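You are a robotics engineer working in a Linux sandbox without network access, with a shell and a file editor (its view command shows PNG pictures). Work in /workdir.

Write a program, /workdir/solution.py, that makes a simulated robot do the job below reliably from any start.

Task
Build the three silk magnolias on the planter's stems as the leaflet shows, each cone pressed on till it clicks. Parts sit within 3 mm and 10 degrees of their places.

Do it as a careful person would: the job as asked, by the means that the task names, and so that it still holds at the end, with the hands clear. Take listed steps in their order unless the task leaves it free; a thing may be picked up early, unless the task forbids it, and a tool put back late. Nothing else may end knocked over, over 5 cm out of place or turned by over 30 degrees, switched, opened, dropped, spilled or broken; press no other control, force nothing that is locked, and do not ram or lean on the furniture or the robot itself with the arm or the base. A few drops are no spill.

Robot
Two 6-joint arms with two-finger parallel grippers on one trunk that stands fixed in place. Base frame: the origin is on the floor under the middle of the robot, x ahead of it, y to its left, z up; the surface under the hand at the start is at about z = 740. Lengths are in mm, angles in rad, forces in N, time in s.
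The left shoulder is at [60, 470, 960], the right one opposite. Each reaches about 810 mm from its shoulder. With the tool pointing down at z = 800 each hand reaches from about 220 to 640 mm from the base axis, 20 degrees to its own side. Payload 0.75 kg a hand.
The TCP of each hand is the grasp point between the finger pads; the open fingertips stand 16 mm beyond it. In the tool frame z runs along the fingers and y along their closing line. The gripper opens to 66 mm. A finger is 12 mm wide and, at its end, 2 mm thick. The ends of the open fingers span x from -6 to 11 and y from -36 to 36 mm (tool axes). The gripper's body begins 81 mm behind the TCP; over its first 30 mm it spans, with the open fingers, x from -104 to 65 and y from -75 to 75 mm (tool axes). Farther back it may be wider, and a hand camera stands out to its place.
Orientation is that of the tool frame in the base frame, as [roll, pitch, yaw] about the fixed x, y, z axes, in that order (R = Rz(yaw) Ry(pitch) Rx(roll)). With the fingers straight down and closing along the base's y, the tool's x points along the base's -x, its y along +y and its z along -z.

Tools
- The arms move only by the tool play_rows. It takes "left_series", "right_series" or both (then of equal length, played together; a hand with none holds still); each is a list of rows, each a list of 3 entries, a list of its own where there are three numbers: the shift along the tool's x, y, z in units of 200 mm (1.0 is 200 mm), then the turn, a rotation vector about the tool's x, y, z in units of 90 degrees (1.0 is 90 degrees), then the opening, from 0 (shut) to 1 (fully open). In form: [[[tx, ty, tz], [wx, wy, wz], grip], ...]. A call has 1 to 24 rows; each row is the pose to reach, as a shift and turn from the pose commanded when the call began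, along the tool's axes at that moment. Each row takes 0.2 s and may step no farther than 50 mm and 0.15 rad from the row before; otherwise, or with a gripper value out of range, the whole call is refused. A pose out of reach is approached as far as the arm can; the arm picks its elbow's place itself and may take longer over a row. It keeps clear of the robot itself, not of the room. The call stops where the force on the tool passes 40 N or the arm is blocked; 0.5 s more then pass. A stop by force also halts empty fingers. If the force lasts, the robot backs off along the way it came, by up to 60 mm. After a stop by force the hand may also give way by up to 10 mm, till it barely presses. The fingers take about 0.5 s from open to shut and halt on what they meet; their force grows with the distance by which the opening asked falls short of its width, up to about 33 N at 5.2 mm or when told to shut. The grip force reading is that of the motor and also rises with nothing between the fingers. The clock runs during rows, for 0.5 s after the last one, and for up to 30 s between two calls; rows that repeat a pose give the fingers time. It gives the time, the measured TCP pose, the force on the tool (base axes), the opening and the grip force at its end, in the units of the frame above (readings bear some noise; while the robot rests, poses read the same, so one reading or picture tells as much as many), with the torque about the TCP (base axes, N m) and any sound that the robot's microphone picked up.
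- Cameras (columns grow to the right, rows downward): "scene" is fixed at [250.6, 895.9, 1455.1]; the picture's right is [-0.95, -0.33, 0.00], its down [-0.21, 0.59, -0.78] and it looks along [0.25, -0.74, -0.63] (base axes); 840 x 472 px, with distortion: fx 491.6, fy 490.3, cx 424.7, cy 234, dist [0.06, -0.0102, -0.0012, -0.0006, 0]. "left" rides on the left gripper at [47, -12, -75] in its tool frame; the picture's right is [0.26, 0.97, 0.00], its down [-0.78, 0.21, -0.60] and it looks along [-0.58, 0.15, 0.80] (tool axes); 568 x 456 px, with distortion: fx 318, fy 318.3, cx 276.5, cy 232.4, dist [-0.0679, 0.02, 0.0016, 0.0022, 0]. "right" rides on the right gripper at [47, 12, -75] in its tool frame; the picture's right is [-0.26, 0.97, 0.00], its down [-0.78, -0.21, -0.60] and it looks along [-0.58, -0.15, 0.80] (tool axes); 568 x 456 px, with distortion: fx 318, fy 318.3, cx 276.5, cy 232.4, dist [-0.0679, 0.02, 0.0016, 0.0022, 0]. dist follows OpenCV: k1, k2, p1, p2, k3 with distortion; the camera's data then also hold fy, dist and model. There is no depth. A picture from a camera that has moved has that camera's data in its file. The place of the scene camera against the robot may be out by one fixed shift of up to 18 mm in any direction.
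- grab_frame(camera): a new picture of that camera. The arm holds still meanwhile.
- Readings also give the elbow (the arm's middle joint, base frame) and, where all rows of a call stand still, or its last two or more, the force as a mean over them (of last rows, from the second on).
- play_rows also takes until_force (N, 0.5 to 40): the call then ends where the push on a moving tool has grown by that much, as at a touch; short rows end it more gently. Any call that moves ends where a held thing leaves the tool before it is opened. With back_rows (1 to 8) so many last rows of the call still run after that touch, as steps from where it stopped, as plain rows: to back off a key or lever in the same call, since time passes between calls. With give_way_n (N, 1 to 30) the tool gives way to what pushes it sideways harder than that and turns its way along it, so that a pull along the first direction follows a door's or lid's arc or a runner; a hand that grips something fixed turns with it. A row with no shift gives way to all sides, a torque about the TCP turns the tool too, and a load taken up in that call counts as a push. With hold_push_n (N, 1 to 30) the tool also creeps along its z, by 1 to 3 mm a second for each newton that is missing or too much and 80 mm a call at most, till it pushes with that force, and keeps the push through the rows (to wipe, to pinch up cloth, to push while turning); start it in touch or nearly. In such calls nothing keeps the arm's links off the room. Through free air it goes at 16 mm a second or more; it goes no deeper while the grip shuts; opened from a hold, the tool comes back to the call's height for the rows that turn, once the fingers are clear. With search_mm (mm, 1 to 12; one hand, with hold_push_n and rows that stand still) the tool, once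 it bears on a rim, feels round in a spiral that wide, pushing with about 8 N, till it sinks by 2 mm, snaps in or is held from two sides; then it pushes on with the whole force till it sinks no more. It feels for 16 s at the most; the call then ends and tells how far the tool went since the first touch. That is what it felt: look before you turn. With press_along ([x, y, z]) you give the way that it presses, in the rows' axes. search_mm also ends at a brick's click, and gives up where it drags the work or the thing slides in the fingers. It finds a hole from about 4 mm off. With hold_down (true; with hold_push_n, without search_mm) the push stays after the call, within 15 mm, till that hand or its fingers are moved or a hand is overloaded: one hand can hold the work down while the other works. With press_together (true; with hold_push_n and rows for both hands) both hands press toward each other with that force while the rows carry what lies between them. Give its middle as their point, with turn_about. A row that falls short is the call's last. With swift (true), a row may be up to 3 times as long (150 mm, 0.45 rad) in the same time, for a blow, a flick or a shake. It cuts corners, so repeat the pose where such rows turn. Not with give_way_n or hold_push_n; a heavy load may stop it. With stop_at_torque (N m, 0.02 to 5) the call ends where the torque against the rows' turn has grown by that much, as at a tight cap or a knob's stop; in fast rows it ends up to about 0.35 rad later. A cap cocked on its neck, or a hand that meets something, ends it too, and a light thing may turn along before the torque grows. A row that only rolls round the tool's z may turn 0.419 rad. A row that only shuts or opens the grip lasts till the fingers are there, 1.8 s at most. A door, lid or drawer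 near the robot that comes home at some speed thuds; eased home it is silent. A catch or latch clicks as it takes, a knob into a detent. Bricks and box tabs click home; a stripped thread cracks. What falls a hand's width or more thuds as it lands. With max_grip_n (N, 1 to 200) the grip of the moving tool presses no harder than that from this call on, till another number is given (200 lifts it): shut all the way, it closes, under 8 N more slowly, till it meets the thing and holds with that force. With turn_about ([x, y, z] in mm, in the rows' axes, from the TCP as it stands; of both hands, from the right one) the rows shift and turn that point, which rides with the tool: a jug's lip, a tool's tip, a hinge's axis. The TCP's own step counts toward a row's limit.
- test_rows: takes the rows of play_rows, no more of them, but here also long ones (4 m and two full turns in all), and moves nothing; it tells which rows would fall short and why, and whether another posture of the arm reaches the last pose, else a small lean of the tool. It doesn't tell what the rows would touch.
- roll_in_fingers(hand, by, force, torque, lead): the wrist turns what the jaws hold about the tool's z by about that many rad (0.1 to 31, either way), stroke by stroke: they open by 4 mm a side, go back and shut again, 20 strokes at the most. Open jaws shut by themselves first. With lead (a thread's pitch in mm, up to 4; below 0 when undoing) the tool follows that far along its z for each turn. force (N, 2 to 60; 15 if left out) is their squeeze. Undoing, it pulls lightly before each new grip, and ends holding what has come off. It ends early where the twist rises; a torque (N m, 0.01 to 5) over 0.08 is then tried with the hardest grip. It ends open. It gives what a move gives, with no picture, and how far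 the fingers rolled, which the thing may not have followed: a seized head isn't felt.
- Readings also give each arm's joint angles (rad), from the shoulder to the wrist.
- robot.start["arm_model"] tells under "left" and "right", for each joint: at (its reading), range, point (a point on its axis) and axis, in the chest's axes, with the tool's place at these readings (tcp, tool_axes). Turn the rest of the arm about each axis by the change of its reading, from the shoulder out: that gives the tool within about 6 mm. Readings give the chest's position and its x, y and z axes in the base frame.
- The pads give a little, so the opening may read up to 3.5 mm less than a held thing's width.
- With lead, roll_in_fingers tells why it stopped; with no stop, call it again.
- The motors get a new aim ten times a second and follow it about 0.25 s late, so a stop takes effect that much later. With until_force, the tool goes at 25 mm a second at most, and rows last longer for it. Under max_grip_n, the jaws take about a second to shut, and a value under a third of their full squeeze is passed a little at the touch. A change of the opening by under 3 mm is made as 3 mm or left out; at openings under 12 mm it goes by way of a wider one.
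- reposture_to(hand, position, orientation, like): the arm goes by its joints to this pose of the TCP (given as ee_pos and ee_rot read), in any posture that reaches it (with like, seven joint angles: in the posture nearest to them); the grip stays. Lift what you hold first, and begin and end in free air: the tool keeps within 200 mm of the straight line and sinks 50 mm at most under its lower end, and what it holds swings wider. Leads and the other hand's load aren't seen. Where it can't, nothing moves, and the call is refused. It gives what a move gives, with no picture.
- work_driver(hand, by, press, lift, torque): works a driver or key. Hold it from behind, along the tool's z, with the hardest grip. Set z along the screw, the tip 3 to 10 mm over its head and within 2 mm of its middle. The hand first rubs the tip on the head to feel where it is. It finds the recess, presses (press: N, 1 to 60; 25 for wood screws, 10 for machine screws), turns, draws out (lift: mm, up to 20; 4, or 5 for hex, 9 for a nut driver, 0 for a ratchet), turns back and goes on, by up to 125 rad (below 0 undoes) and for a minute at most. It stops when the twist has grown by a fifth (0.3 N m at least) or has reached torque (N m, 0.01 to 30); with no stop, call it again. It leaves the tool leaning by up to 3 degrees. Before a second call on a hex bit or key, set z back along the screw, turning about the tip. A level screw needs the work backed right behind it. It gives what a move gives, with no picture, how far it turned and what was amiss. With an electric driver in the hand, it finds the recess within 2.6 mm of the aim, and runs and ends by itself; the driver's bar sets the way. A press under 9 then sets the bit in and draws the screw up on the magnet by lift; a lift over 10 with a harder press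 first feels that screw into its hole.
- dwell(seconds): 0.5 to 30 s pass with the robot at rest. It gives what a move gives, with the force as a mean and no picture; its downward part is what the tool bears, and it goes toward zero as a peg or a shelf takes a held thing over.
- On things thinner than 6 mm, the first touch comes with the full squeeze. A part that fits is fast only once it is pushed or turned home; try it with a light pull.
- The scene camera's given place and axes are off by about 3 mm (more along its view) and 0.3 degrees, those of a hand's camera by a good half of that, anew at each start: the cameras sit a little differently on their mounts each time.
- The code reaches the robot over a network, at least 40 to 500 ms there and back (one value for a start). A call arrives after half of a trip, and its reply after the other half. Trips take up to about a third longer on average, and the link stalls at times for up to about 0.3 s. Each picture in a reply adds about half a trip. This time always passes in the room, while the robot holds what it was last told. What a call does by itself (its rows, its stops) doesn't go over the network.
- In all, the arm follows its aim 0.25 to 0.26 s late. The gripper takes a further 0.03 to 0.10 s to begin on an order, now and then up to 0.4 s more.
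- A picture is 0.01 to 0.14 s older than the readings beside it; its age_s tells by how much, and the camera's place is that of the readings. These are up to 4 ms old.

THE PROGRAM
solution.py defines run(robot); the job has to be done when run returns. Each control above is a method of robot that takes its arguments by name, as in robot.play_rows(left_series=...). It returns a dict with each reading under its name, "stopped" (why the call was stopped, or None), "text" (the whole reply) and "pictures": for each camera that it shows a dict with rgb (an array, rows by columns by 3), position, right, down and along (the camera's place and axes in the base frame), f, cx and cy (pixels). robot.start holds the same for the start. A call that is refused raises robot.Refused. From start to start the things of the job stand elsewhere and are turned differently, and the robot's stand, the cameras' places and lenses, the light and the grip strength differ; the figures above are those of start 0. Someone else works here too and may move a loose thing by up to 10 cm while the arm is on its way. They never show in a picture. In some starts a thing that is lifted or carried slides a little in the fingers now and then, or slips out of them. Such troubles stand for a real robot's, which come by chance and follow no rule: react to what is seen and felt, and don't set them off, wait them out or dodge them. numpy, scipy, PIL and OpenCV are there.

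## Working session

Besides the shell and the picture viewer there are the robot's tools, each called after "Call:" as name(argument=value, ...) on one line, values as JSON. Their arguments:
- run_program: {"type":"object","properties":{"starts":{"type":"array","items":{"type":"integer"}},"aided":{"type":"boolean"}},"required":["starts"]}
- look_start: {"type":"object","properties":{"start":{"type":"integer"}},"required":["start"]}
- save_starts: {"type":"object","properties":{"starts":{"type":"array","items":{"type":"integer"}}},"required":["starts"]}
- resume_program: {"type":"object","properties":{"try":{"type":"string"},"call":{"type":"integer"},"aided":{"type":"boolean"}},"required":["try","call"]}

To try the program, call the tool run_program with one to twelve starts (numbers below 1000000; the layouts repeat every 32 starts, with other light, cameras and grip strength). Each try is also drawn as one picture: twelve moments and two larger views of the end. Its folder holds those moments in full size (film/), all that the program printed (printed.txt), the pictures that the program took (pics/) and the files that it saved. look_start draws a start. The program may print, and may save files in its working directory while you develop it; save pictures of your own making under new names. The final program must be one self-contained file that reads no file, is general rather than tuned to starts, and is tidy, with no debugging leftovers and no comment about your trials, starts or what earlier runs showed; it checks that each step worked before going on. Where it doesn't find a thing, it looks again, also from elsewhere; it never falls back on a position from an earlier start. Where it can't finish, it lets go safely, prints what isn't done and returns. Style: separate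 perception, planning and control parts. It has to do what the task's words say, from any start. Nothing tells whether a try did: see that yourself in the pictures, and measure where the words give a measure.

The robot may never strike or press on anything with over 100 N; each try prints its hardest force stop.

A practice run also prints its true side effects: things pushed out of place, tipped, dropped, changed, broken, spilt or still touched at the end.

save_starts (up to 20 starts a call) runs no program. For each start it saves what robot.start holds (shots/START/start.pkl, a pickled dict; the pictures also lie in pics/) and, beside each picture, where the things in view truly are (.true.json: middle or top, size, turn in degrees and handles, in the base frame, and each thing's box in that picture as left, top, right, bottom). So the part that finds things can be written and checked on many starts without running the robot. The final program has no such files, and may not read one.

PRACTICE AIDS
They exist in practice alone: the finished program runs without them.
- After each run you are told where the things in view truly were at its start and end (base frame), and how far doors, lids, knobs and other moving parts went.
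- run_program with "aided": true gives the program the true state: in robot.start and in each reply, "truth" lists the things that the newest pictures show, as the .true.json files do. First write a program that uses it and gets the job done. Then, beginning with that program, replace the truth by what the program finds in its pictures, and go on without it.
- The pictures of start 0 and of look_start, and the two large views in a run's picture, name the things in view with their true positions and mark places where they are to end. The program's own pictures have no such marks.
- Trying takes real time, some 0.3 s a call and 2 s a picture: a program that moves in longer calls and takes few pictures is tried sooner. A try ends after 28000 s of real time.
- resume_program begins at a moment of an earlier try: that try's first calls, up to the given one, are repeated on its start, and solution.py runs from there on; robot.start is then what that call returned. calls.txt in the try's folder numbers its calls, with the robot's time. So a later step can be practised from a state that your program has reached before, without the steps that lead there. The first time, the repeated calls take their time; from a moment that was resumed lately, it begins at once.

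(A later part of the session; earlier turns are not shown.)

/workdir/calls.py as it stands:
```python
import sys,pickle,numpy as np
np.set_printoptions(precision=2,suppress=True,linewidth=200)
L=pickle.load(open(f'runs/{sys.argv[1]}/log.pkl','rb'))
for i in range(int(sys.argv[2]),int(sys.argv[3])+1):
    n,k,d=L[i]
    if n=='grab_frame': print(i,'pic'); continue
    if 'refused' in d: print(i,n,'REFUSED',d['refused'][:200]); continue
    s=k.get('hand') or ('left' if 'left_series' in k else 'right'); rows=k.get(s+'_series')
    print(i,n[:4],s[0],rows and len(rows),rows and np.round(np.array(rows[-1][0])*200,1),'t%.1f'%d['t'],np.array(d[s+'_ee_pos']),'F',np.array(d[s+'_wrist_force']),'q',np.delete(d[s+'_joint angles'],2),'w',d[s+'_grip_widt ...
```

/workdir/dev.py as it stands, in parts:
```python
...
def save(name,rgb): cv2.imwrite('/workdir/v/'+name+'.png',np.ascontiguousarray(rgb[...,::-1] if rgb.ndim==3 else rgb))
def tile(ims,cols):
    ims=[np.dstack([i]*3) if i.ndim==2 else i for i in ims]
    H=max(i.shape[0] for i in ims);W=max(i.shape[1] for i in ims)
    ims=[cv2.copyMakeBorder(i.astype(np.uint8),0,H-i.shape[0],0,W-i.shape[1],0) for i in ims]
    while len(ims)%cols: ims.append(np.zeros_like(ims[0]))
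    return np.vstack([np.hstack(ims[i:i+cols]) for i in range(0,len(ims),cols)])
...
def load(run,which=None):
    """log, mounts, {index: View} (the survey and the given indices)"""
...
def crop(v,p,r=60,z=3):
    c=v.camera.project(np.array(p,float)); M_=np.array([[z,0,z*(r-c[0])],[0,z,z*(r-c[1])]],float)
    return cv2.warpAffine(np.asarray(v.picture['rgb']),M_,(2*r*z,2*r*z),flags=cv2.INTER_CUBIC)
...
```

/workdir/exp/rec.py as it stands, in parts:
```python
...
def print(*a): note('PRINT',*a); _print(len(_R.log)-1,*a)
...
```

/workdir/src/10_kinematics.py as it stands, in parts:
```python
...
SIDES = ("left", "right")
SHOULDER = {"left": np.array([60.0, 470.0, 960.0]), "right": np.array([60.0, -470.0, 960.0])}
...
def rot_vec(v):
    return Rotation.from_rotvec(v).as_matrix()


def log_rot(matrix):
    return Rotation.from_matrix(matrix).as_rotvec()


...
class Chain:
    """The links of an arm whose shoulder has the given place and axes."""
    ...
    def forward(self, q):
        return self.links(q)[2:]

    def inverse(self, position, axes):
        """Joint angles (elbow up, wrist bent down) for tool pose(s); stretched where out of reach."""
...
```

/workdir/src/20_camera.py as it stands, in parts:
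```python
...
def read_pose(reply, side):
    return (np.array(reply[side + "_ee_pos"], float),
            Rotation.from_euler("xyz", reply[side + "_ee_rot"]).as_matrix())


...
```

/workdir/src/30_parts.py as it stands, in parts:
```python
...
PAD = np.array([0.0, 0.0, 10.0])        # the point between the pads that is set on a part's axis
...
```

```bash
cd /workdir && export OMP_NUM_THREADS=1 OPENBLAS_NUM_THREADS=1; sed -E 's/array\(|\)//g; s/  +/ /g' runs/019_start14/notes.txt | cut -c1-230 | awk '$1>560' | grep -v " look " | grep -v "pin None" | head -12; python3 calls.py 019_start14 322 332 | cut -c1-170; python3 calls.py 019_start14 356 393 | cut -c1-170
```

```text
565 1060 EVENT stopped in row 2 (left hand: the force on the tool passed its limit at 40 N (the readings are from after the stop; the commanded pose is now the measured one None
565 1060 PRINT the left arm was stopped: stopped in row 2 (left hand: the force on the tool passed its limit at 40 N (the readings are from after the stop; the commanded pose is now the measured one
567 1061 PRINT the left arm refused a move: it found no way there; nothing moved
568 1061 PRINT the left arm refused a move: it found no way there; nothing moved
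569 1061 PRINT the left arm refused a move: it found no way there; nothing moved
570 1061 PRINT the left arm refused a move: it found no way there; nothing moved
571 1061 PRINT the left arm refused a move: it found no way there; nothing moved
572 1061 PRINT the left arm refused a move: it found no way there; nothing moved
573 1061 PRINT the left arm refused a move: it found no way there; nothing moved
574 1061 PRINT the left arm refused a move: it found no way there; nothing moved
575 1061 PRINT the left arm refused a move: it found no way there; nothing moved
576 1061 PRINT the left arm refused a move: it found no way there; nothing moved
322 play r 19 [-270.2   20.8 -394.9] t743.7 [ 359.2 -443.3 1072.2] F [ 7.9 -0.3  1.7] q [-0.21 -0.3   1.92  0.47  1.44 -1.38] w 66.0   
323 play l 12 [-113.2 -172.9  323.6] t746.8 [321.6 171.6 797.2] F [-8.2  8.   1.6] q [0.76 0.76 1.42 0.18 1.51 0.35] w 50.0   
324 pic
325 play l 5 [-22.2  -3.6  35. ] t748.8 [319.8 168.5 756. ] F [-2.   2.4  2.9] q [0.77 0.85 1.41 0.19 1.43 0.33] w 21.1   
326 play l 3 [-5.6  3.3 14.9] t750.0 [319.4 169.3 747.3] F [ 1.7 -0.9 13.1] q [0.76 0.87 1.41 0.19 1.41 0.34] w 21.1   
327 play l 2 [  0.3   1.  -10.4] t751.1 [319.4 169.4 747.5] F [ 0.8 -3.1  1.7] q [0.77 0.87 1.41 0.19 1.41 0.34] w 21.1   
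328 play l 2 [ 0.4 -0.5 -6.4] t752.2 [319.6 169.3 747.6] F [ 4.5 -6.6 -4. ] q [0.77 0.86 1.41 0.18 1.41 0.33] w 21.1   
329 play l 2 [ 0.4 -0.1 -6.3] t753.2 [324.4 170.8 749.2] F [ 3.3 -4.  -6.5] q [0.76 0.86 1.41 0.17 1.4  0.33] w 21.1   
330 play l 1 [0. 0. 0.] t754.5 [324.8 170.1 750.3] F [ 6.8 -5.7  1. ] q [0.76 0.85 1.41 0.17 1.4  0.33] w 10.9   
331 play l 6 [ 20.7  -0.5 -29.4] t756.4 [321.7 172.1 784.2] F [ 1.4  0.  -6. ] q [0.77 0.79 1.41 0.17 1.49 0.34] w 10.9   
332 pic
356 play l 24 [-119.2  102.  -304.8] t804.9 [507.3  -5.8 983.2] F [-9.3 10.4 -1.4] q [ 0.89  0.77  0.76 -0.28  1.08 -2.6 ] w 12.2   
357 play l 4 [ 2.9 28.   2.4] t806.4 [499.8 -32.6 982.3] F [-10.6  13.7  -1.8] q [ 0.92  0.79  0.73 -0.25  1.02 -2.73] w 12.2   
358 pic
359 play l 4 [-3.5 -5.9  0.9] t808.1 [499.3 -33.2 978. ] F [  9.2 -13.7   8.3] q [ 0.92  0.77  0.8  -0.26  0.96 -2.72] w 12.2   
360 play l 2 [ 6.4 -1.7 -4.5] t809.2 [504.1 -30.2 976.9] F [ 10.  -13.1   2.9] q [ 0.91  0.77  0.81 -0.27  0.95 -2.72] w 12.2   
361 play l 2 [ 3.9  4.4 -4. ] t810.3 [503.7 -31.4 976.5] F [  9.7 -11.9   1.4] q [ 0.91  0.77  0.81 -0.26  0.94 -2.72] w 12.2   
362 play l 2 [ 4.5  0.1 -4.4] t811.3 [504.3 -33.1 980.3] F [ 13.1 -17.2   1. ] q [ 0.91  0.76  0.81 -0.26  0.93 -2.72] w 12.2   
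363 play l 2 [ 0.5  0.  -2.5] t812.4 [503.6 -32.2 982.7] F [ 13.  -15.9   0.6] q [ 0.91  0.76  0.81 -0.26  0.93 -2.71] w 12.2   
364 play l 2 [ 1.7  0.5 -0. ] t813.5 [503.3 -32.7 983.1] F [ 10.5 -13.1   0.1] q [ 0.91  0.76  0.81 -0.25  0.93 -2.72] w 12.2   
365 pic
366 play l 3 [-22.6  -5.7  27. ] t815.0 [503.9 -31.4 975.4] F [-13.7  15.8   2.8] q [ 0.91  0.78  0.78 -0.26  0.97 -2.73] w 12.2   
367 play l 2 [ 15.8  -2.4 -21.5] t816.1 [504.4 -30.7 977. ] F [ 0.1  0.3 -4.2] q [ 0.91  0.78  0.77 -0.26  0.98 -2.73] w 12.2   
368 play l 2 [ 6.8  2.2 -2.6] t817.1 [509.6 -32.5 980.3] F [ 6.4 -8.5 -1.4] q [ 0.9   0.78  0.77 -0.26  0.95 -2.73] w 12.2   
369 play l 2 [ 0.3  2.8 -3.1] t818.2 [507.4 -34.1 982.8] F [ 2.6 -4.5 -2.8] q [ 0.9   0.78  0.76 -0.24  0.96 -2.73] w 12.2   
370 play l 2 [-1.2 -1.9 -0. ] t819.3 [507.  -32.7 982. ] F [ 15.4 -18.8   1.2] q [ 0.9   0.78  0.77 -0.25  0.96 -2.73] w 12.2   
371 play l 2 [ 0.7  0.6 -0. ] t820.3 [506.8 -32.5 983.3] F [-0.8  0.3 -4.7] q [ 0.9   0.78  0.77 -0.25  0.96 -2.73] w 12.2   
372 pic
373 play l 4 [-21.   -1.4  12.9] t822.2 [502.7 -29.3 971.3] F [ 14.  -17.6   1.5] q [ 0.91  0.77  0.82 -0.26  0.94 -2.72] w 12.2   
374 play l 2 [11.2  0.7 -7.4] t823.3 [503.2 -31.5 972.3] F [ 12.9 -18.3   1.6] q [ 0.91  0.77  0.82 -0.26  0.93 -2.72] w 12.2   
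375 play l 2 [ 6.6 -1.1 -7.3] t824.4 [503.3 -31.8 980.3] F [ 7.2 -8.9 -1.5] q [ 0.91  0.76  0.82 -0.28  0.93 -2.72] w 12.2   
376 play l 2 [ 2.4 -1.7 -1.9] t825.5 [504.2 -30.8 986.1] F [ 13.8 -18.9   1.2] q [ 0.91  0.75  0.82 -0.29  0.92 -2.72] w 12.2   
377 play l 2 [-16.8   0.9  21.2] t826.6 [503.9 -30.2 981.2] F [ 1.  -1.2  3.1] q [ 0.91  0.75  0.84 -0.29  0.92 -2.72] w 12.2   
378 play l 2 [ 14.1  -0.2 -16.3] t827.6 [503.9 -30.7 980.8] F [ 12.4 -16.    0.3] q [ 0.91  0.75  0.84 -0.29  0.91 -2.72] w 12.2   
379 pic
380 play l 2 [ 1.8  4.4 -1.5] t829.0 [502.9 -34.1 983. ] F [ 13.6 -19.    1.9] q [ 0.91  0.74  0.84 -0.27  0.89 -2.72] w 12.2   
381 play l 2 [ 1.3 -0.2 -0. ] t830.1 [502.8 -34.2 983.3] F [ 5.3 -6.3 -0.5] q [ 0.91  0.74  0.84 -0.27  0.89 -2.72] w 12.2   
382 play l 2 [-0.1 -0.  -0. ] t831.1 [502.6 -34.3 984.1] F [ 4.1 -6.2 -1.7] q [ 0.91  0.74  0.84 -0.27  0.89 -2.72] w 12.2   
383 play l 2 [ 0.4 -0.2 -0. ] t832.2 [503.8 -34.1 986. ] F [-1.6  2.6 -3.7] q [ 0.91  0.74  0.84 -0.27  0.89 -2.72] w 12.2   
384 play l 2 [-1.4  0.5 -0. ] t833.3 [503.8 -34.3 986.8] F [-3.   3.5 -3.5] q [ 0.91  0.74  0.84 -0.27  0.89 -2.72] w 12.2   
385 pic
386 play l 4 [-25.9   1.3  22.6] t835.0 [503.5 -33.8 978. ] F [-7.3 10.3  2.9] q [ 0.91  0.78  0.78 -0.26  0.96 -2.72] w 12.2   
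387 play l 2 [ 16.7   1.4 -19. ] t836.1 [502.2 -34.9 978.1] F [ 4.3 -5.2 -0.9] q [ 0.92  0.78  0.78 -0.26  0.96 -2.71] w 12.2   
388 play l 2 [ 2.7 -1.5 -3. ] t837.2 [501.8 -35.9 978.3] F [ 14.5 -19.6   2.2] q [ 0.92  0.78  0.78 -0.27  0.96 -2.71] w 12.2   
389 play l 2 [ 3.2 -1.9 -3. ] t838.2 [502.2 -35.5 978.7] F [ 7.  -9.6 -2.3] q [ 0.92  0.78  0.78 -0.28  0.95 -2.71] w 12.2   
390 play l 2 [ 2.4 -0.3 -2.8] t839.3 [503.1 -34.7 984. ] F [ 15.3 -18.6   2.2] q [ 0.92  0.77  0.79 -0.29  0.95 -2.71] w 12.2   
391 play l 2 [ 1.3  0.4 -0. ] t840.4 [503.6 -36.  988.7] F [  9.2 -12.7   0.9] q [ 0.92  0.77  0.78 -0.28  0.95 -2.72] w 12.2   
392 play l 5 [-30.    1.3  36.1] t842.0 [505.2 -37.8 978.1] F [-5.4  6.5 11.2] q [ 0.92  0.79  0.77 -0.29  0.94 -2.72] w 12.2   
393 play l 5 [-4.2  0.2  5.3] t843.7 [506.1 -38.6 977.8] F [-9.1 12.3 11.6] q [ 0.92  0.79  0.76 -0.29  0.94 -2.72] w 12.2   
```

```bash
cd /workdir && export OMP_NUM_THREADS=1 OPENBLAS_NUM_THREADS=1; cat src/32_planter.py; cat > t1.py <<'E'
from dev import *
idx=[358,365,372,379,385,402,409,416,423,429,445,452]
L,M,V=load('019_start14',set(idx)); ims=[]
for i in idx:
    v=V[i]; ims.append(crop(v,v.hand[0]+v.hand[1]@PAD,40,4))
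save('a',tile(ims,6))
E
python3 t1.py
```

```text
# =============================================================================
# Perception: the planter
# =============================================================================

STEMS = (-1, 1, 0)      # in the order they are served: the tall middle flower would be in the way


@dataclass
class Planter:
    """Its place and turn, and how many layers each of its stems bears."""
    pose: np.ndarray        # x, y, yaw
    layers: dict = field(default_factory=lambda: dict.fromkeys(STEMS, 0))
    confirmed: bool = False     # measured afresh since the last part went on

    BOX = (140.0, 42.5, 57.0)       # half length, half width, height
    SOIL = (131.9, 34.35, 56.2)
    STEM_SPACING = 124.0
    PIN_LENGTH = 55.0

    @property
    def axes(self):
        return rot_z(self.pose[2])

    @property
    def foot(self):
        return np.array([*self.pose[:2], TABLE])

    def collar(self, stem):
        return self.foot + self.axes @ [self.STEM_SPACING * stem, 0.0, 115.0 if stem else 160.0]

    def tip(self, stem):
        return self.collar(stem) + UP * self.PIN_LENGTH

    def place(self, stem, kind):
        """The part of this kind on this stem, as the leaflet shows it: the middle flower is the pink
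        one, and the tips of the leaves and petals point along the planter."""
        seat = self.collar(stem) + UP * sum(below.hub for below in LAYERS[:LAYERS.index(kind)])
        return Part(kind, stem == 0 and kind in (WIDE, NARROW), seat, self.axes)

    def add_layer(self, stem):
        self.layers[stem] += 1
        self.confirmed = False

    def parts(self, stem):
        return [self.place(stem, kind) for kind in LAYERS[:self.layers[stem]]]

    def wanted(self, stem):
        return [self.place(stem, kind) for kind in LAYERS[self.layers[stem]:]]

    def shows(self, eye, points):
        """Which points the box and the flowers leave in view from `eye`."""
        share = np.maximum(TABLE + self.SOIL[2] - points[..., 2:], 0) / (eye[..., 2:] - points[..., 2:])
        at_rim = (points + share * (eye - points) - self.foot) @ self.axes
        clear = (share[..., 0] < 1e-3) | (abs(at_rim[..., :2]) > np.add(self.BOX[:2], 8)).any(-1)
        for stem in STEMS:
            if self.layers[stem]:
                clear &= np.linalg.norm(np.cross(unit(points - eye), self.collar(stem) + UP * 25 - eye), axis=-1) > 55
        return clear

    def fit(self, views):
        """Fits the pose to the edges of the soil."""
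        def model(pose):
            planter = Planter(pose, self.layers)
            corners = np.array([[1, 1, 1], [1, -1, 1], [-1, -1, 1], [-1, 1, 1]]) * self.SOIL
            return [Outline(planter.foot + corners @ planter.axes.T, darkness,
                            lambda view, points: planter.shows(view.camera.origin, points))]

        return fit_outlines(views, model, self.pose, [10, 10, 0.1], (10, 6, 4, 3, 2))


def seek_planter(views):
    """The rough pose (x, y, yaw) of the oblong of dark soil."""
    step = 4.0
    grid = level_grid(WORK_LOW, WORK_HIGH, step, TABLE + Planter.SOIL[2])
    tints = np.stack([view.tints(grid) for view in views], 1)
    soil = (is_green(tints).sum(0) - is_wood(tints).sum(0)) / (np.isfinite(tints[0]).sum(0) + 0.5)
    cells = level_grid((-144, -144), (145, 145), step, 0.0)
    best = (-np.inf, None)
    for yaw in deg(np.arange(0, 180, 3)):
        inside = (abs(cells @ rot_z(yaw))[..., :2] < Planter.SOIL[:2]).all(-1)
        score = cv2.filter2D(soil, -1, inside / inside.sum(), borderType=cv2.BORDER_CONSTANT)
        if score.max() > best[0]:
            best = score.max(), np.array([*grid.reshape(-1, 3)[np.argmax(score), :2], yaw])
    return best[1]


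def find_planter(views, before=None):
    """The planter that the pictures show, or None; its stems keep the names they had `before`."""
    guesses = [Planter(seek_planter(views))]
    if before:
        guesses[0].pose[2] = before.pose[2] + wrap(guesses[0].pose[2] - before.pose[2], np.pi)
        guesses = [Planter(guesses[0].pose, before.layers), before]
    best = max((guess.fit(views) for guess in guesses), key=lambda fit: fit.found)
    return Planter(best.values, guesses[0].layers) if best.share > 0.5 and best.found > 100 else None


def find_pin_through_hole(view, expected):
    """The tip of a pin, a dark spot in the hole of the part that is held just over it; or None."""
    grid = level_grid(expected - 6, expected + 6, 0.2, expected[2])
    light = np.nan_to_num(view.tints(grid)[0], nan=3.0)
    radius = np.hypot(*np.mgrid[-14:15, -14:15]) * 0.2
    spot, halo = radius < 1.4, (radius > 2.1) & (radius < 2.8)
    depth = cv2.filter2D(light, -1, halo / halo.sum() - spot / spot.sum())
    depth[np.linalg.norm(grid - expected, axis=2) > 2.7] = 0
    return grid.reshape(-1, 3)[np.argmax(depth)] if depth.max() > 0.6 else None


def find_pin_over_stamens(view, expected):
    """The tip of a pin that stands out of a stamen ring near `expected`, or None."""
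    def disc(shift):
        return [Outline(expected + [*shift, 0] + lathe([(9.1, -9.0)], 32))]

    def pin(shift):
        return [Outline(expected + [*shift, 0] + lathe([(3.0, -8.0), (3.0, -2.6), (1.9, 0.0)]), blueness,
                        lambda _, points: points[:, 2] > expected[2] - 6.5)]

    grid = level_grid(expected - 20, expected + 20, 0.5, expected[2] - 9)
    yellow = ndimage.binary_fill_holes(is_yellow(view.tints(grid)))
    if not 180 < yellow.sum() / 4 < 650:
        return None
    ring = fit_outlines([view], disc, (grid[yellow].mean(0) - expected)[:2], [3, 3], (6, 4, 3, 2), 2.0)
    tip = fit_outlines([view], pin, ring.values, [1, 1], (4, 3, 2), 1.5, 3.0)
    if ring.share < 0.6:
        return None
    return expected + [*(0.3 * ring.values + 0.7 * tip.values if tip.share > 0.6 else ring.values), 0]
```

View /workdir/v/a.png

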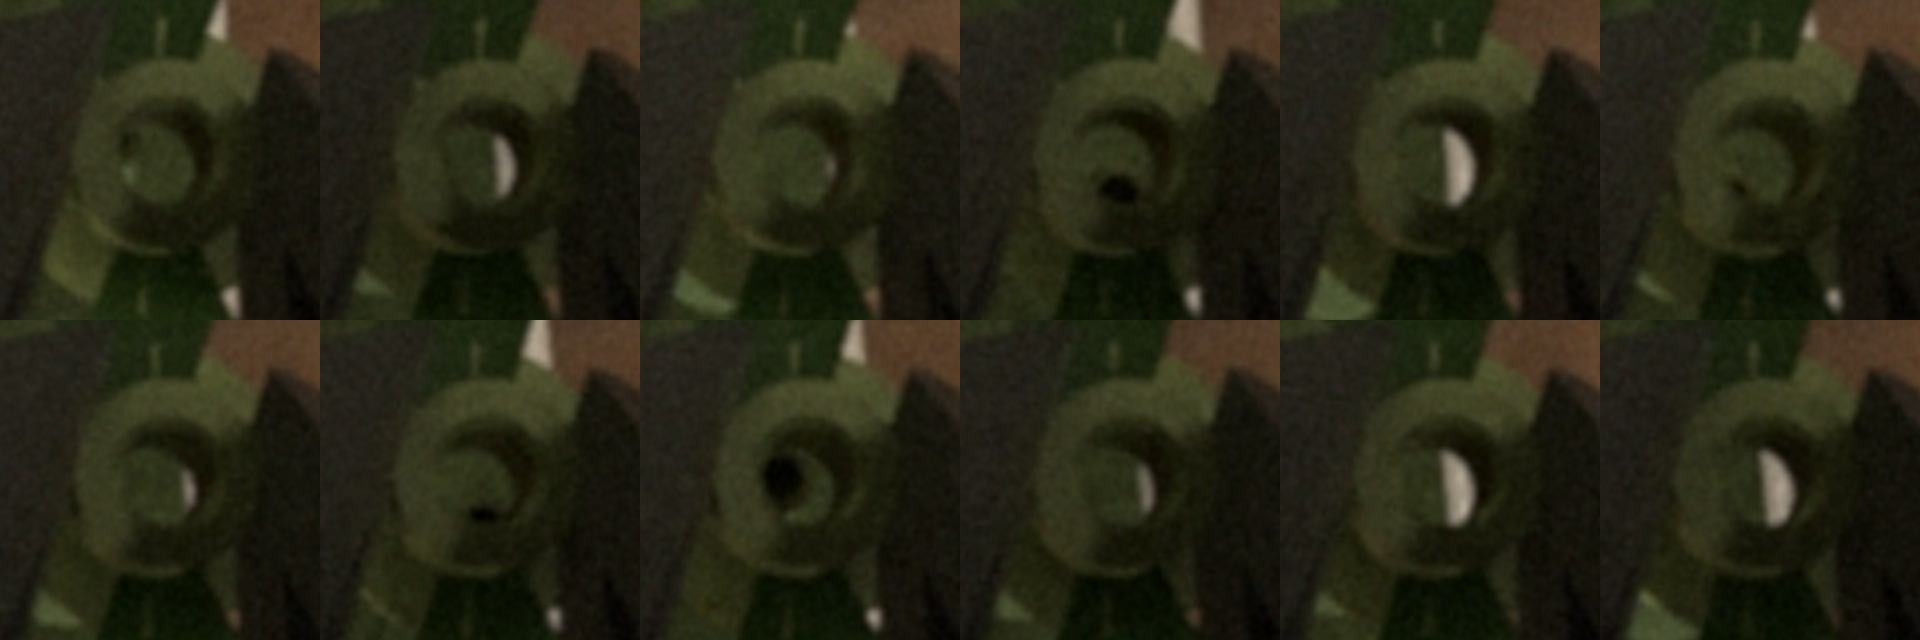

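```bash
cd /workdir && export OMP_NUM_THREADS=1 OPENBLAS_NUM_THREADS=1; cat > cmds.py <<'E'
from dev import *
def commands(run):
    L=pickle.load(open(f'runs/{run}/log.pkl','rb')); C={}; out={}
    N={s:Chain(SHOULDER[s]) for s in SIDES}
    for i,(n,k,d) in enumerate(L):
        if 'refused' in d or n in('grab_frame','start','dwell'): continue
        s=k.get('hand') or ('left' if 'left_series' in k else 'right')
        if n=='reposture_to': C[s]=(np.array(k['position']),Rotation.from_euler('xyz',k['orientation']).as_matrix())
        else:
            r=k[s+'_series'][-1]; p,a=C[s]; C[s]=(p+a@np.array(r[0])*200,a@rot_vec(np.array(r[1])*np.pi/2))
            if d['stopped'] or 'out of reach' in d['text']: C[s]=read_pose(d,s)
        out[i]=(s,N[s].inverse(*C[s]),N[s].inverse(*read_pose(d,s)),n=='play_rows' and len(k[s+'_series']))
    return L,out
if __name__=='__main__':
    L,out=commands(sys.argv[1]); last={}
    np.set_printoptions(precision=0,suppress=True,linewidth=200,formatter={'float':lambda x:'%5.1f'%x})
    for i,(s,c,q,n) in out.items():
        if int(sys.argv[2])<=i<=int(sys.argv[3]) and s in last: print(i,s[0],'%2d'%n,'dcmd',np.clip((c-last[s][0])*1e3,-99,999),'dq',np.clip((q-last[s][1])*1e3,-99,999),'lag',(c-q)*1e3)
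        last[s]=c,q
E
python3 cmds.py 019_start14 356 393;  python3 cmds.py 019_start14 323 330
```

```text
356 l 24 dcmd [-99.0  21.2 -99.0 -99.0 -99.0 999.0] dq [-99.0 -35.9 -99.0 -99.0 -99.0 999.0] lag [  1.3 -10.6 -57.1   6.9  22.5   4.1]
357 l  4 dcmd [-23.7  22.8 -23.8 -33.1 -67.1 124.9] dq [-23.7  24.5 -24.5 -31.0 -65.4 124.2] lag [  1.3 -12.3 -56.4   4.7  20.8   4.9]
359 l  4 dcmd [  6.2 -40.4  90.1  14.6 -60.8 -18.9] dq [  0.1 -20.3  59.1   4.8 -57.9  -3.6] lag [  7.3 -32.4 -25.4  14.6  17.8 -10.4]
360 l  2 dcmd [  0.0  -8.3   0.0  16.5 -10.9   0.0] dq [  5.8  -2.4  12.7  14.5 -17.5  -2.2] lag [  1.5 -38.3 -38.1  16.6  24.3  -8.2]
361 l  2 dcmd [  0.0  -7.3   0.0 -23.1 -13.5   0.0] dq [  1.6  -1.7   5.2 -11.6 -10.0  -0.5] lag [ -0.1 -43.9 -43.3   5.1  20.8  -7.7]
362 l  2 dcmd [  0.0  -8.2  -0.0   2.0  -5.7   0.0] dq [  0.7  -0.7  -7.6  -6.0  -3.5  -1.2] lag [ -0.7 -51.4 -35.7  13.1  18.6  -6.5]
363 l  2 dcmd [ -0.0  -4.6   0.0  -3.6   6.0   0.0] dq [ -0.2  -9.1  10.0   1.4  -3.7  -1.9] lag [ -0.6 -46.9 -45.7   8.0  28.3  -4.6]
364 l  2 dcmd [ -0.0   0.0   0.0   1.9  -8.9  -0.0] dq [  0.0   0.1  -1.6  -3.6   0.2   4.8] lag [ -0.6 -47.0 -44.1  13.5  19.2  -9.4]
366 l  3 dcmd [  4.9  68.4 -39.1   1.9  51.2  13.0] dq [ -0.7  26.4 -34.4   3.6  40.2   9.9] lag [  5.0  -5.0 -48.8  11.7  30.1  -6.3]
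367 l  2 dcmd [  0.0 -39.1   0.0  10.3  -0.0   0.0] dq [  0.1   1.4  -8.3   3.2   9.4  -3.4] lag [  4.9 -45.5 -40.6  18.9  20.7  -2.8]
368 l  2 dcmd [  0.0  -4.6   0.0  -0.8 -27.5   0.0] dq [  4.4  -0.0   1.0   5.8 -30.6  -0.4] lag [  0.5 -50.2 -41.6  12.3  23.9  -2.5]
369 l  2 dcmd [  0.0  -5.7   0.0 -21.1   3.3   0.0] dq [ -0.7  -0.3  -9.9 -16.3  10.1  -1.4] lag [  1.2 -55.6 -31.7   7.5  17.1  -1.0]
370 l  2 dcmd [  0.0   0.0   0.0   7.4   9.3   0.0] dq [  0.6  -2.7   5.6   0.4   2.7   2.8] lag [  0.6 -52.9 -37.2  14.5  23.8  -3.8]
371 l  2 dcmd [  0.0   0.0  -0.0  -1.4  -4.6  -0.0] dq [ -0.1  -1.5  -1.6  -0.5   3.0   0.8] lag [  0.6 -51.4 -35.7  13.5  16.2  -4.7]
373 l  4 dcmd [ -3.9   2.1  52.9   7.3   1.7  -7.9] dq [ -3.1 -11.3  53.5   8.9 -20.6  -7.5] lag [ -0.2 -37.9 -36.3  11.9  38.5  -5.1]
374 l  2 dcmd [  0.0 -13.3  -0.0  10.0 -29.7   0.0] dq [ -2.0  -0.4   2.7   5.4 -14.7  -0.6] lag [  1.8 -50.8 -38.9  16.5  23.5  -4.4]
375 l  2 dcmd [  0.0 -13.7   0.0   7.6  -3.4  -0.0] dq [ -3.1 -11.3   1.3  13.7  -3.4  -0.2] lag [  5.0 -53.2 -40.2  10.4  23.5  -4.3]
376 l  2 dcmd [  0.0  -3.5  -0.0  11.7  -1.1   0.0] dq [ -0.1  -8.8   1.6   9.5  -1.3   1.0] lag [  5.1 -47.9 -41.8  12.7  23.8  -5.2]
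377 l  2 dcmd [  0.0  40.7  -0.0   1.5  -1.4   0.0] dq [  0.4   1.7  10.7   0.6  -6.2  -0.4] lag [  4.7  -8.9 -52.5  13.6  28.5  -4.9]
378 l  2 dcmd [  0.0 -30.3   0.0   0.4 -10.1   0.0] dq [ -0.5  -1.4   5.7   1.9  -8.1  -1.0] lag [  5.2 -37.7 -58.2  12.1  26.6  -3.8]
380 l  2 dcmd [ -0.0  -2.8  -0.0 -23.9 -12.1   0.0] dq [  0.9  -3.6   3.3 -19.1 -17.2  -0.5] lag [  4.3 -36.9 -61.5   7.3  31.7  -3.3]
381 l  2 dcmd [  0.0   0.0   0.0   4.5  -5.2   0.0] dq [ -0.0  -0.2  -0.7  -1.0   0.5  -0.7] lag [  4.3 -36.8 -60.9  12.9  25.9  -2.6]
382 l  2 dcmd [ -0.0   0.0   0.0  -0.1   0.7  -0.0] dq [ -0.6  -1.8   1.6   1.4  -1.4  -1.3] lag [  4.9 -34.9 -62.4  11.3  28.0  -1.3]
383 l  2 dcmd [  0.0   0.0   0.0   2.3  -1.4   0.0] dq [  1.7   0.7  -6.3  -0.9   2.2   3.0] lag [  3.2 -35.6 -56.1  14.5  24.4  -4.3]
384 l  2 dcmd [  0.0   0.0   0.0  -6.7   5.4   0.0] dq [ -0.5  -0.6  -0.6   1.5  -0.3  -2.6] lag [  3.7 -35.0 -55.5   6.2  30.2  -1.7]
386 l  4 dcmd [ -7.6  65.3 -43.6   0.0  73.3  -5.3] dq [ -1.5  39.3 -61.4  -7.2  68.6   4.0] lag [ -2.4  -9.0 -37.7  13.4  34.9 -11.1]
387 l  2 dcmd [  0.0 -34.5  -0.0  -3.7 -19.3   0.0] dq [ -2.8   0.1  -0.6   0.8   0.8  -6.5] lag [  0.4 -43.6 -37.1   8.9  14.8  -4.6]
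388 l  2 dcmd [ -0.0  -5.6  -0.0   9.1   1.1   0.0] dq [ -3.4   0.3   0.9   9.1  -3.3  -2.7] lag [  3.7 -49.5 -38.0   8.9  19.3  -1.9]
389 l  2 dcmd [  0.0  -5.6   0.0  12.1  -0.4  -0.0] dq [ -0.2  -1.0   1.3   4.7  -0.8  -0.7] lag [  4.0 -54.1 -39.3  16.2  19.7  -1.3]
390 l  2 dcmd [  0.0  -5.2   0.0   1.4  -1.1   0.0] dq [  0.1 -10.6   7.3   8.7  -7.7  -1.4] lag [  3.9 -48.8 -46.6   8.9  26.3   0.1]
391 l  2 dcmd [ -0.0   0.0   0.0   1.4  -6.9  -0.0] dq [ -0.1  -0.1 -12.1  -2.6   2.8   6.4] lag [  4.0 -48.7 -34.5  12.9  16.6  -6.3]
392 l  5 dcmd [  0.0  69.6   0.0   0.0  -0.0   0.0] dq [ -0.3  20.7  -5.8   3.6  -6.5  -0.2] lag [  4.2   0.2 -28.7   9.2  23.2  -6.1]
393 l  5 dcmd [  0.0  10.0   0.0   0.0   0.0   0.0] dq [ -0.4   4.1  -4.8   3.9  -2.3   0.5] lag [  4.7   6.1 -23.9   5.4  25.5  -6.6]
323 l 12 dcmd [-99.0 999.0 -99.0 212.3 145.2 -99.0] dq [-99.0 999.0 -99.0 193.8 156.5 -99.0] lag [ -2.5 -32.7 -15.8  -2.3  12.4 -15.9]
325 l  5 dcmd [ -0.2  82.7  -1.0  -9.2 -87.7  22.0] dq [ -6.4  86.5  -8.7  -6.5 -80.6  17.8] lag [  3.7 -36.5  -8.0  -5.0   5.3 -11.7]
326 l  3 dcmd [  5.1  30.2   7.3  -0.2 -24.9   1.9] dq [  2.5  17.6   0.7  -4.0 -16.9   1.1] lag [  6.3 -24.0  -1.4  -1.2  -2.7 -11.0]
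327 l  2 dcmd [ -0.0 -23.6   0.0  14.3   0.0  -0.0] dq [ -1.5  -0.4  -0.4   3.4   0.9  -2.0] lag [  7.8 -47.2  -1.0   9.7  -3.6  -9.0]
328 l  2 dcmd [  0.0 -14.5   0.0   2.9  -0.7   0.0] dq [ -2.4  -1.2   0.4   5.2  -1.8   1.9] lag [ 10.2 -60.5  -1.5   7.4  -2.5 -10.9]
329 l  2 dcmd [ -0.0 -14.1  -0.0   4.6   0.0  -0.0] dq [  5.5  -6.8   0.6  11.2  -7.2   1.0] lag [  4.6 -67.8  -2.0   0.8   4.7 -11.9]
330 l  1 dcmd [  0.0   0.0   0.0   0.0   0.0   0.0] dq [ -0.4  -4.1   1.7  -0.4  -3.1  -0.9] lag [  5.1 -63.7  -3.7   1.2   7.8 -11.0]
```

```bash
cd /workdir && export OMP_NUM_THREADS=1 OPENBLAS_NUM_THREADS=1; python3 cmds.py 019_start14 1 324 | grep " l " | cut -c1-9,88-140 | tail -52; python3 - <<'E'
import pickle,re,collections,glob
C=collections.Counter()
for f in glob.glob('/workdir/runs/01[6-9]_*/log.pkl'):
    for i,(n,k,d) in enumerate(pickle.load(open(f,'rb'))):
        if n in('play_rows','reposture_to') and 'text' in d:
            t=d['text'].split('\nt:')[0].split('\n')[0]
            C[re.sub(r'-?\d+(\.\d+)?','N',t)[:260]]+=1
for t,c in C.most_common(30): print(c,t)
E
```

```text
50 l  3 d9.9] lag [ -5.6 -46.7 -22.1  -4.9  -6.5  -2.8]
51 l  3 d8.8] lag [ -4.3 -49.6 -22.3 -10.3  -8.2   6.0]
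52 l  3 d3.8] lag [ -6.2 -52.8 -23.3  -6.4  -9.2   2.2]
53 l  9 d2.9] lag [  7.7 -58.6 -12.0  -5.7  -5.4  -7.7]
54 l  3 d0.4] lag [  0.2 -48.4 -10.5  -2.6 -12.2  -6.5]
55 l  3 d2.4] lag [  0.9 -28.7  -9.1   0.3   3.7  -4.1]
56 l  1 d0.1] lag [  0.9 -28.6  -8.9   0.2   3.4  -4.1]
57 l  6 d4.4] lag [  1.4 -34.3 -19.6   7.1   4.9 -11.5]
58 l 24 d9.0] lag [ -3.6 -33.7 -13.1   7.0  -4.1   5.5]
59 l  3 d7.6] lag [ -3.5 -31.1  -9.9   7.6  -1.8  -1.3]
61 l 16 d9.0] lag [  0.3 -15.4  -6.0  -4.5   3.2  -5.9]
65 l 14 d2.8] lag [ -0.9 -10.3  -6.8   7.9  -8.7   1.0]
67 l 14 d9.0] lag [  4.8 -20.2  -1.6  -9.6   5.6   0.0]
86 l 16 d6.6] lag [ -1.8   0.6 -27.7   9.2  -3.9   3.3]
88 l 16 d9.0] lag [ -0.4 -25.0  -4.1  -4.1   9.5  -8.6]
92 l 13 d4.4] lag [ -3.0  -4.1 -24.2   6.2   1.7   8.2]
94 l 13 d9.0] lag [  1.8 -21.8  -4.4  -5.4   2.1  -8.2]
115 l 16 84.2] lag [ -5.1  -8.5 -14.2  13.0   0.8  -2.1]
117 l 16 99.0] lag [  4.3 -21.3  -4.9  -3.6   2.2  -6.1]
121 l 14 86.3] lag [ -5.1 -14.7  -3.8  12.1  -3.5  -2.4]
123 l 14 99.0] lag [  5.0 -22.6  -4.8  -7.0   4.4  -5.5]
145 l 16 81.4] lag [ -1.8  -5.2 -27.3   7.8   5.6   3.4]
147 l 16 99.0] lag [  3.7 -25.5  -2.3  -2.4   6.5  -5.0]
151 l 14 83.6] lag [ -1.5  -9.7 -18.8   9.3   3.0   1.7]
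153 l 14 99.0] lag [ 10.3 -30.4  -0.7  -9.8  10.3  -1.8]
171 l 16 88.8] lag [ -3.9 -19.1 -18.2  10.6   5.3  -0.1]
173 l 16 99.0] lag [  6.8 -38.2   4.5  -8.3   8.0  -9.9]
177 l 14 80.3] lag [ -5.3 -15.1 -19.2  15.2   6.8  -0.2]
179 l 14 99.0] lag [ 13.8 -35.6  -2.0 -16.2  14.3  -4.6]
201 l 16 86.4] lag [ -5.0 -11.1 -46.8  10.2  24.8  -0.6]
203 l 16 99.0] lag [ 11.9 -43.7   0.9 -18.6  18.4 -11.6]
207 l 14 78.9] lag [ -3.2 -14.4 -36.5  10.4  18.2  -0.5]
209 l 14 99.0] lag [ 19.7 -37.1  -7.7 -19.8  19.5  -1.3]
229 l 16 90.0] lag [ -5.0 -20.8 -44.4  13.6  25.6  -1.2]
231 l 16 99.0] lag [ 13.2 -41.6  -9.2 -16.2  17.4 -13.8]
235 l 14 80.0] lag [-11.6 -16.1 -43.1  14.1  28.3  -4.2]
237 l 14 99.0] lag [ 21.3 -47.4   0.1 -25.8  16.0  -1.5]
262 l 16 37.4] lag [  8.9 -34.9   5.7  -6.2  -4.7   0.0]
264 l  5  3.5] lag [  4.6 -38.9   3.2  -6.3   5.5  -3.5]
265 l  3 -0.9] lag [  5.1 -40.4   2.8  -7.2   3.4  -7.2]
266 l  2  1.2] lag [  8.1 -43.2   2.4  -1.8  14.6  -8.4]
267 l  2  1.0] lag [  8.4 -47.6   5.4   5.6  10.2  -9.5]
268 l  2  0.9] lag [  9.2 -50.3   5.3  -2.9  11.3 -10.4]
269 l  1 -3.2] lag [  9.1 -48.7   3.4  -5.1   9.9  -7.2]
270 l  6  5.0] lag [  6.8 -65.9 -11.8  -6.1  13.8  -0.0]
272 l 22 99.0] lag [ -3.6 -58.3  -7.3   8.5  14.3 -25.7]
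273 l  5 -0.6] lag [ -2.3 -27.3  -9.3  14.5   9.0 -25.8]
274 l  4 10.5] lag [ -0.8  -3.1 -18.1   8.3 -16.3 -15.5]
275 l  1 12.6] lag [  1.4  -6.7 -12.1  15.6  -7.3 -28.1]
276 l  6 11.9] lag [ -0.9 -58.4 -19.1  13.5  25.3 -15.2]
277 l 14 99.0] lag [ 20.7 -49.6  -5.9 -20.8  23.6  -3.1]
323 l 12 99.0] lag [ -2.5 -32.7 -15.8  -2.3  12.4 -15.9]
9794 t: N
```

```bash
cd /workdir && export OMP_NUM_THREADS=1 OPENBLAS_NUM_THREADS=1; cat > t1.py <<'E'
from cmds import *
np.set_printoptions(precision=0,suppress=True,linewidth=200,formatter={'float':lambda x:'%5.1f'%x})
for run in ('019_start11','019_start13','019_start5','019_start14'):
    L,out=commands(run)
    for s in SIDES:
        N=Chain(SHOULDER[s]); k=0; last=-99
        for i,(s_,c,q,n) in out.items():
            if s_!=s: continue
            k+=1
            if not n: print(run,s,i,'anchor'); continue
            if abs(q[1]+0.3)<0.06 and abs(q[2]-1.92)<.06 and i-last>60:
                last=i; (p,a),(p2,a2)=N.forward(c),N.forward(q); print(run,s[0],i,k,'lag',(c-q)*1e3,'mm',p-p2,'mrad',log_rot(a@a2.T)*1e3)
E
python3 t1.py | cut -c4-; python3 - <<'E'
import pickle
L=pickle.load(open('/workdir/runs/019_start14/log.pkl','rb'))
print(L[201][2]['text'][:900]); print(L[201][1]['left_series'][-2:])
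E
```

```text
_start11 left 1 anchor
_start11 l 2 2 lag [  1.1 -18.0  -4.9  -7.2   2.1  -1.1] mm [ -1.2  -1.2   7.3] mrad [ -3.3 -21.6   1.5]
_start11 l 64 14 lag [  1.2 -15.2   1.2  -3.3  -1.4   3.9] mm [ -1.4  -0.5   4.3] mrad [  0.4 -17.1  -1.7]
_start11 l 156 43 lag [  1.6 -17.3   0.5  -8.8   3.2  -5.4] mm [ -2.2  -1.6   5.4] mrad [ -7.0 -13.3   5.6]
_start11 l 277 121 lag [  5.2 -16.6  -2.9  -9.0   6.4   4.7] mm [ -2.0  -0.6   6.3] mrad [ -5.5 -16.7  -1.2]
_start11 l 342 141 lag [  6.0 -17.9  -1.6  -8.8   4.9   4.6] mm [ -2.1  -0.3   6.3] mrad [ -5.0 -18.1   0.2]
_start11 l 442 201 lag [  4.1 -15.7  -3.4  -4.4   5.7   4.2] mm [ -1.9  -0.1   5.9] mrad [ -1.0 -16.0  -1.9]
_start11 l 521 221 lag [  0.2 -13.5  -4.6   2.2   2.1   1.1] mm [ -1.1   0.2   5.2] mrad [  5.5 -15.8  -1.7]
_start11 right 3 anchor
_start11 r 4 2 lag [ -1.9 -19.4   2.2   8.4  -3.8  -5.7] mm [ -1.5   1.2   5.6] mrad [  3.2 -24.1   1.4]
_start11 r 78 41 lag [ -0.9 -18.9  -0.8   5.1  -1.4   0.9] mm [ -1.4   0.9   6.3] mrad [  1.7 -21.3  -2.5]
_start11 r 180 93 lag [  0.5 -26.7   5.5   2.9   2.5  -0.9] mm [ -4.4   1.5   6.3] mrad [ -0.5 -19.3   2.2]
_start11 r 310 118 lag [ -1.0 -14.5  -3.0   2.8   2.4  -3.4] mm [ -1.4   0.5   5.4] mrad [ -0.6 -16.8   3.0]
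_start11 r 496 190 lag [ -4.4 -17.7  -4.6   5.9   6.7  -0.8] mm [ -2.0   0.2   7.0] mrad [  3.2 -17.0  -1.4]
_start13 left 1 anchor
_start13 l 2 2 lag [  4.0 -19.3   0.2  -8.2  -2.5   6.8] mm [ -1.3  -0.5   6.2] mrad [ -2.7 -25.1  -0.9]
_start13 l 112 70 lag [  2.9 -16.8  -3.1  -3.2   4.3  -1.8] mm [ -1.9  -0.1   6.1] mrad [ -0.5 -15.6   2.8]
_start13 l 260 159 lag [  4.2 -15.4  -3.5  -3.7   5.3  -1.6] mm [ -1.8   0.2   5.8] mrad [ -1.4 -13.9   3.6]
_start13 l 387 196 lag [  4.1 -15.8  -1.4  -5.9   4.4   5.4] mm [ -2.0  -0.3   5.5] mrad [ -2.2 -16.2  -2.5]
_start13 l 539 281 lag [  4.1 -12.6  -7.7  -6.4   3.8  -2.4] mm [ -0.3  -0.1   6.7] mrad [ -3.7 -16.9   4.9]
_start13 right 3 anchor
_start13 r 4 2 lag [ -1.1 -17.7  -4.9   5.7  -0.7  -6.1] mm [ -0.7   0.8   7.1] mrad [  0.1 -26.1   3.9]
_start13 r 145 38 lag [ -3.8 -19.9   4.3   0.2  -0.6  -0.2] mm [ -2.8  -0.5   4.4] mrad [ -3.0 -16.0  -3.9]
_start13 r 338 102 lag [ -6.9 -16.3  -2.5   6.7   6.1  -5.4] mm [ -2.1  -0.3   6.0] mrad [  2.9 -16.5   0.3]
_start13 r 406 117 lag [ -4.8 -17.5  -1.0   3.8   2.0  -2.4] mm [ -1.9  -0.3   5.6] mrad [ -0.0 -18.1  -1.9]
_start5 left 1 anchor
_start5 l 2 2 lag [ -2.8 -17.1  -6.7  -5.8   1.5  -5.2] mm [ -0.8  -2.0   7.5] mrad [ -2.4 -21.2   1.5]
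_start5 l 130 88 lag [ -6.1 -17.1   0.5  -6.5   0.9  -5.7] mm [ -2.0  -3.4   5.2] mrad [ -4.1 -14.5  -1.0]
_start5 l 313 195 lag [  2.0 -18.6   2.0  -7.8   1.2   5.0] mm [ -2.3  -1.3   5.3] mrad [ -3.7 -18.8  -2.7]
_start5 l 391 215 lag [  3.9 -23.6   5.4  -5.7   4.0   5.9] mm [ -4.0  -0.8   5.4] mrad [ -1.8 -17.8  -2.8]
_start5 l 499 289 lag [  4.1 -13.8 -13.3  -4.2  15.0  -0.7] mm [ -1.5  -0.1   8.2] mrad [ -1.8 -13.8  -1.5]
_start5 l 658 372 lag [ -2.2 -18.7  -1.3  -5.3   3.3   0.6] mm [ -2.2  -2.1   6.1] mrad [ -1.7 -18.0  -3.9]
_start5 right 3 anchor
_start5 r 4 2 lag [  4.9 -12.0  -5.3   5.5  -3.3   5.4] mm [  0.4   2.3   5.6] mrad [  2.4 -18.9  -1.6]
_start5 r 166 41 lag [ -5.1 -22.4   0.2   3.4   1.6  -1.3] mm [ -2.5  -0.5   6.7] mrad [ -0.4 -21.5  -3.5]
_start5 r 365 94 lag [ -1.2 -19.4   6.9   7.2  -5.3  -0.9] mm [ -2.1   1.2   4.1] mrad [  3.8 -18.7  -2.8]
_start5 r 514 123 lag [ -0.9 -16.6  -0.0   0.9   0.0  -1.1] mm [ -1.7   0.2   4.9] mrad [ -2.1 -16.9   0.0]
_start5 r 589 163 lag [  0.5 -20.3  -3.1   2.1   5.2   0.6] mm [ -2.5   1.0   7.0] mrad [ -0.9 -18.6   1.8]
_start14 left 1 anchor
_start14 l 2 2 lag [  0.6 -13.1  -6.1 -10.0  -3.9  -1.5] mm [  0.8  -1.4   6.6] mrad [ -5.7 -23.7   3.9]
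_start14 l 67 32 lag [  4.8 -20.2  -1.6  -9.6   5.6   0.0] mm [ -2.5  -0.8   7.1] mrad [ -6.7 -18.0   3.1]
_start14 l 147 42 lag [  3.7 -25.5  -2.3  -2.4   6.5  -5.0] mm [ -3.4  -0.0   8.3] mrad [  0.1 -20.2   5.9]
_start14 l 209 52 lag [ 19.7 -37.1  -7.7 -19.8  19.5  -1.3] mm [ -5.0   1.2  14.6] mrad [-15.9 -29.2  14.6]
_start14 l 277 70 lag [ 20.7 -49.6  -5.9 -20.8  23.6  -3.1] mm [ -7.2   0.9  17.7] mrad [-16.2 -35.5  16.0]
_start14 l 529 245 lag [ 22.9 -53.9  -4.2 -19.5  18.4   1.4] mm [ -7.0   2.0  18.6] mrad [-12.7 -44.2  15.9]
_start14 right 3 anchor
_start14 r 4 2 lag [ -7.9 -17.3  -0.5   7.1   0.0  -6.2] mm [ -1.4  -0.8   5.7] mrad [  2.4 -21.2  -2.5]
_start14 right 84 anchor
_start14 r 85 31 lag [ -1.0 -12.6  -6.8   1.6   3.4   0.1] mm [ -0.7   0.2   5.8] mrad [ -1.8 -16.3   0.4]
_start14 right 113 anchor
_start14 right 140 anchor
_start14 r 150 75 lag [-10.4 -21.4  -1.2   9.4   5.9  -7.0] mm [ -2.7  -0.7   7.3] mrad [  4.4 -21.8  -1.9]
_start14 right 166 anchor
_start14 right 196 anchor
_start14 right 224 anchor
_start14 r 228 133 lag [ -3.2 -18.6   3.7   6.3  -1.0   1.0] mm [ -2.2   0.7   4.7] mrad [  3.0 -16.3  -4.8]
_start14 r 322 191 lag [ -0.7 -20.2  -1.6   2.3   8.0   1.0] mm [ -3.4   1.0   6.3] mrad [ -0.5 -14.4   1.9]
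_start14 r 532 193 lag [  0.9 -12.9  -5.0   4.9   0.3   7.6] mm [ -0.4   1.2   5.7] mrad [  2.4 -15.1  -5.9]
t: 495.9
left_ee_pos: [468.0, 32.4, 1044.5]
left_ee_rot: [3.126, -0.745, -0.309]
left_wrist_force: [-3.6, 5.0, -0.8]
left_ft_torque: [0.2, 0.23, 0.17]
left_grip_width: 65.6
left_finger_force: 0.0
left_joint angles: [0.953, 0.447, 0.0, 1.171, -0.51, 0.946, -2.327]
left_elbow: [166.1, 321.0, 1205.0]
right_ee_pos: [357.5, -441.4, 1073.0]
right_ee_rot: [3.126, 0.466, -2.014]
right_wrist_force: [6.0, -1.7, 1.0]
right_ft_torque: [-0.16, -0.15, -0.04]
right_grip_width: 65.6
right_finger_force: 0.0
right_joint angles: [-0.202, -0.302, 0.0, 1.916, 0.459, 1.442, -1.375]
right_elbow: [28.0, -463.0, 1264.0]
left joints allow a turn about the tool's z of: [0.698, -5.236]
chest position: [0.1, 0.0, 960.3]
chest axes: [[1.0, 0.0, 0.0], [0.0, 1.0, 0.0], [0.0, 0.0, 1.0]]
stops so far: 5, the hardest at 40 N
[[[-1.9148390581370227, -0.4599477342099525, 0.8502682182727054], [-0.26319659827413505, 0.3117500514489464, 1.5040907325136077], 1.0], [[-1.9148390581370227, -0.4599477342099525, 0.8502682182727054], [-0.26319659827413505, 0.3117500514489464, 1.5040907325136077], 1.0]]
```

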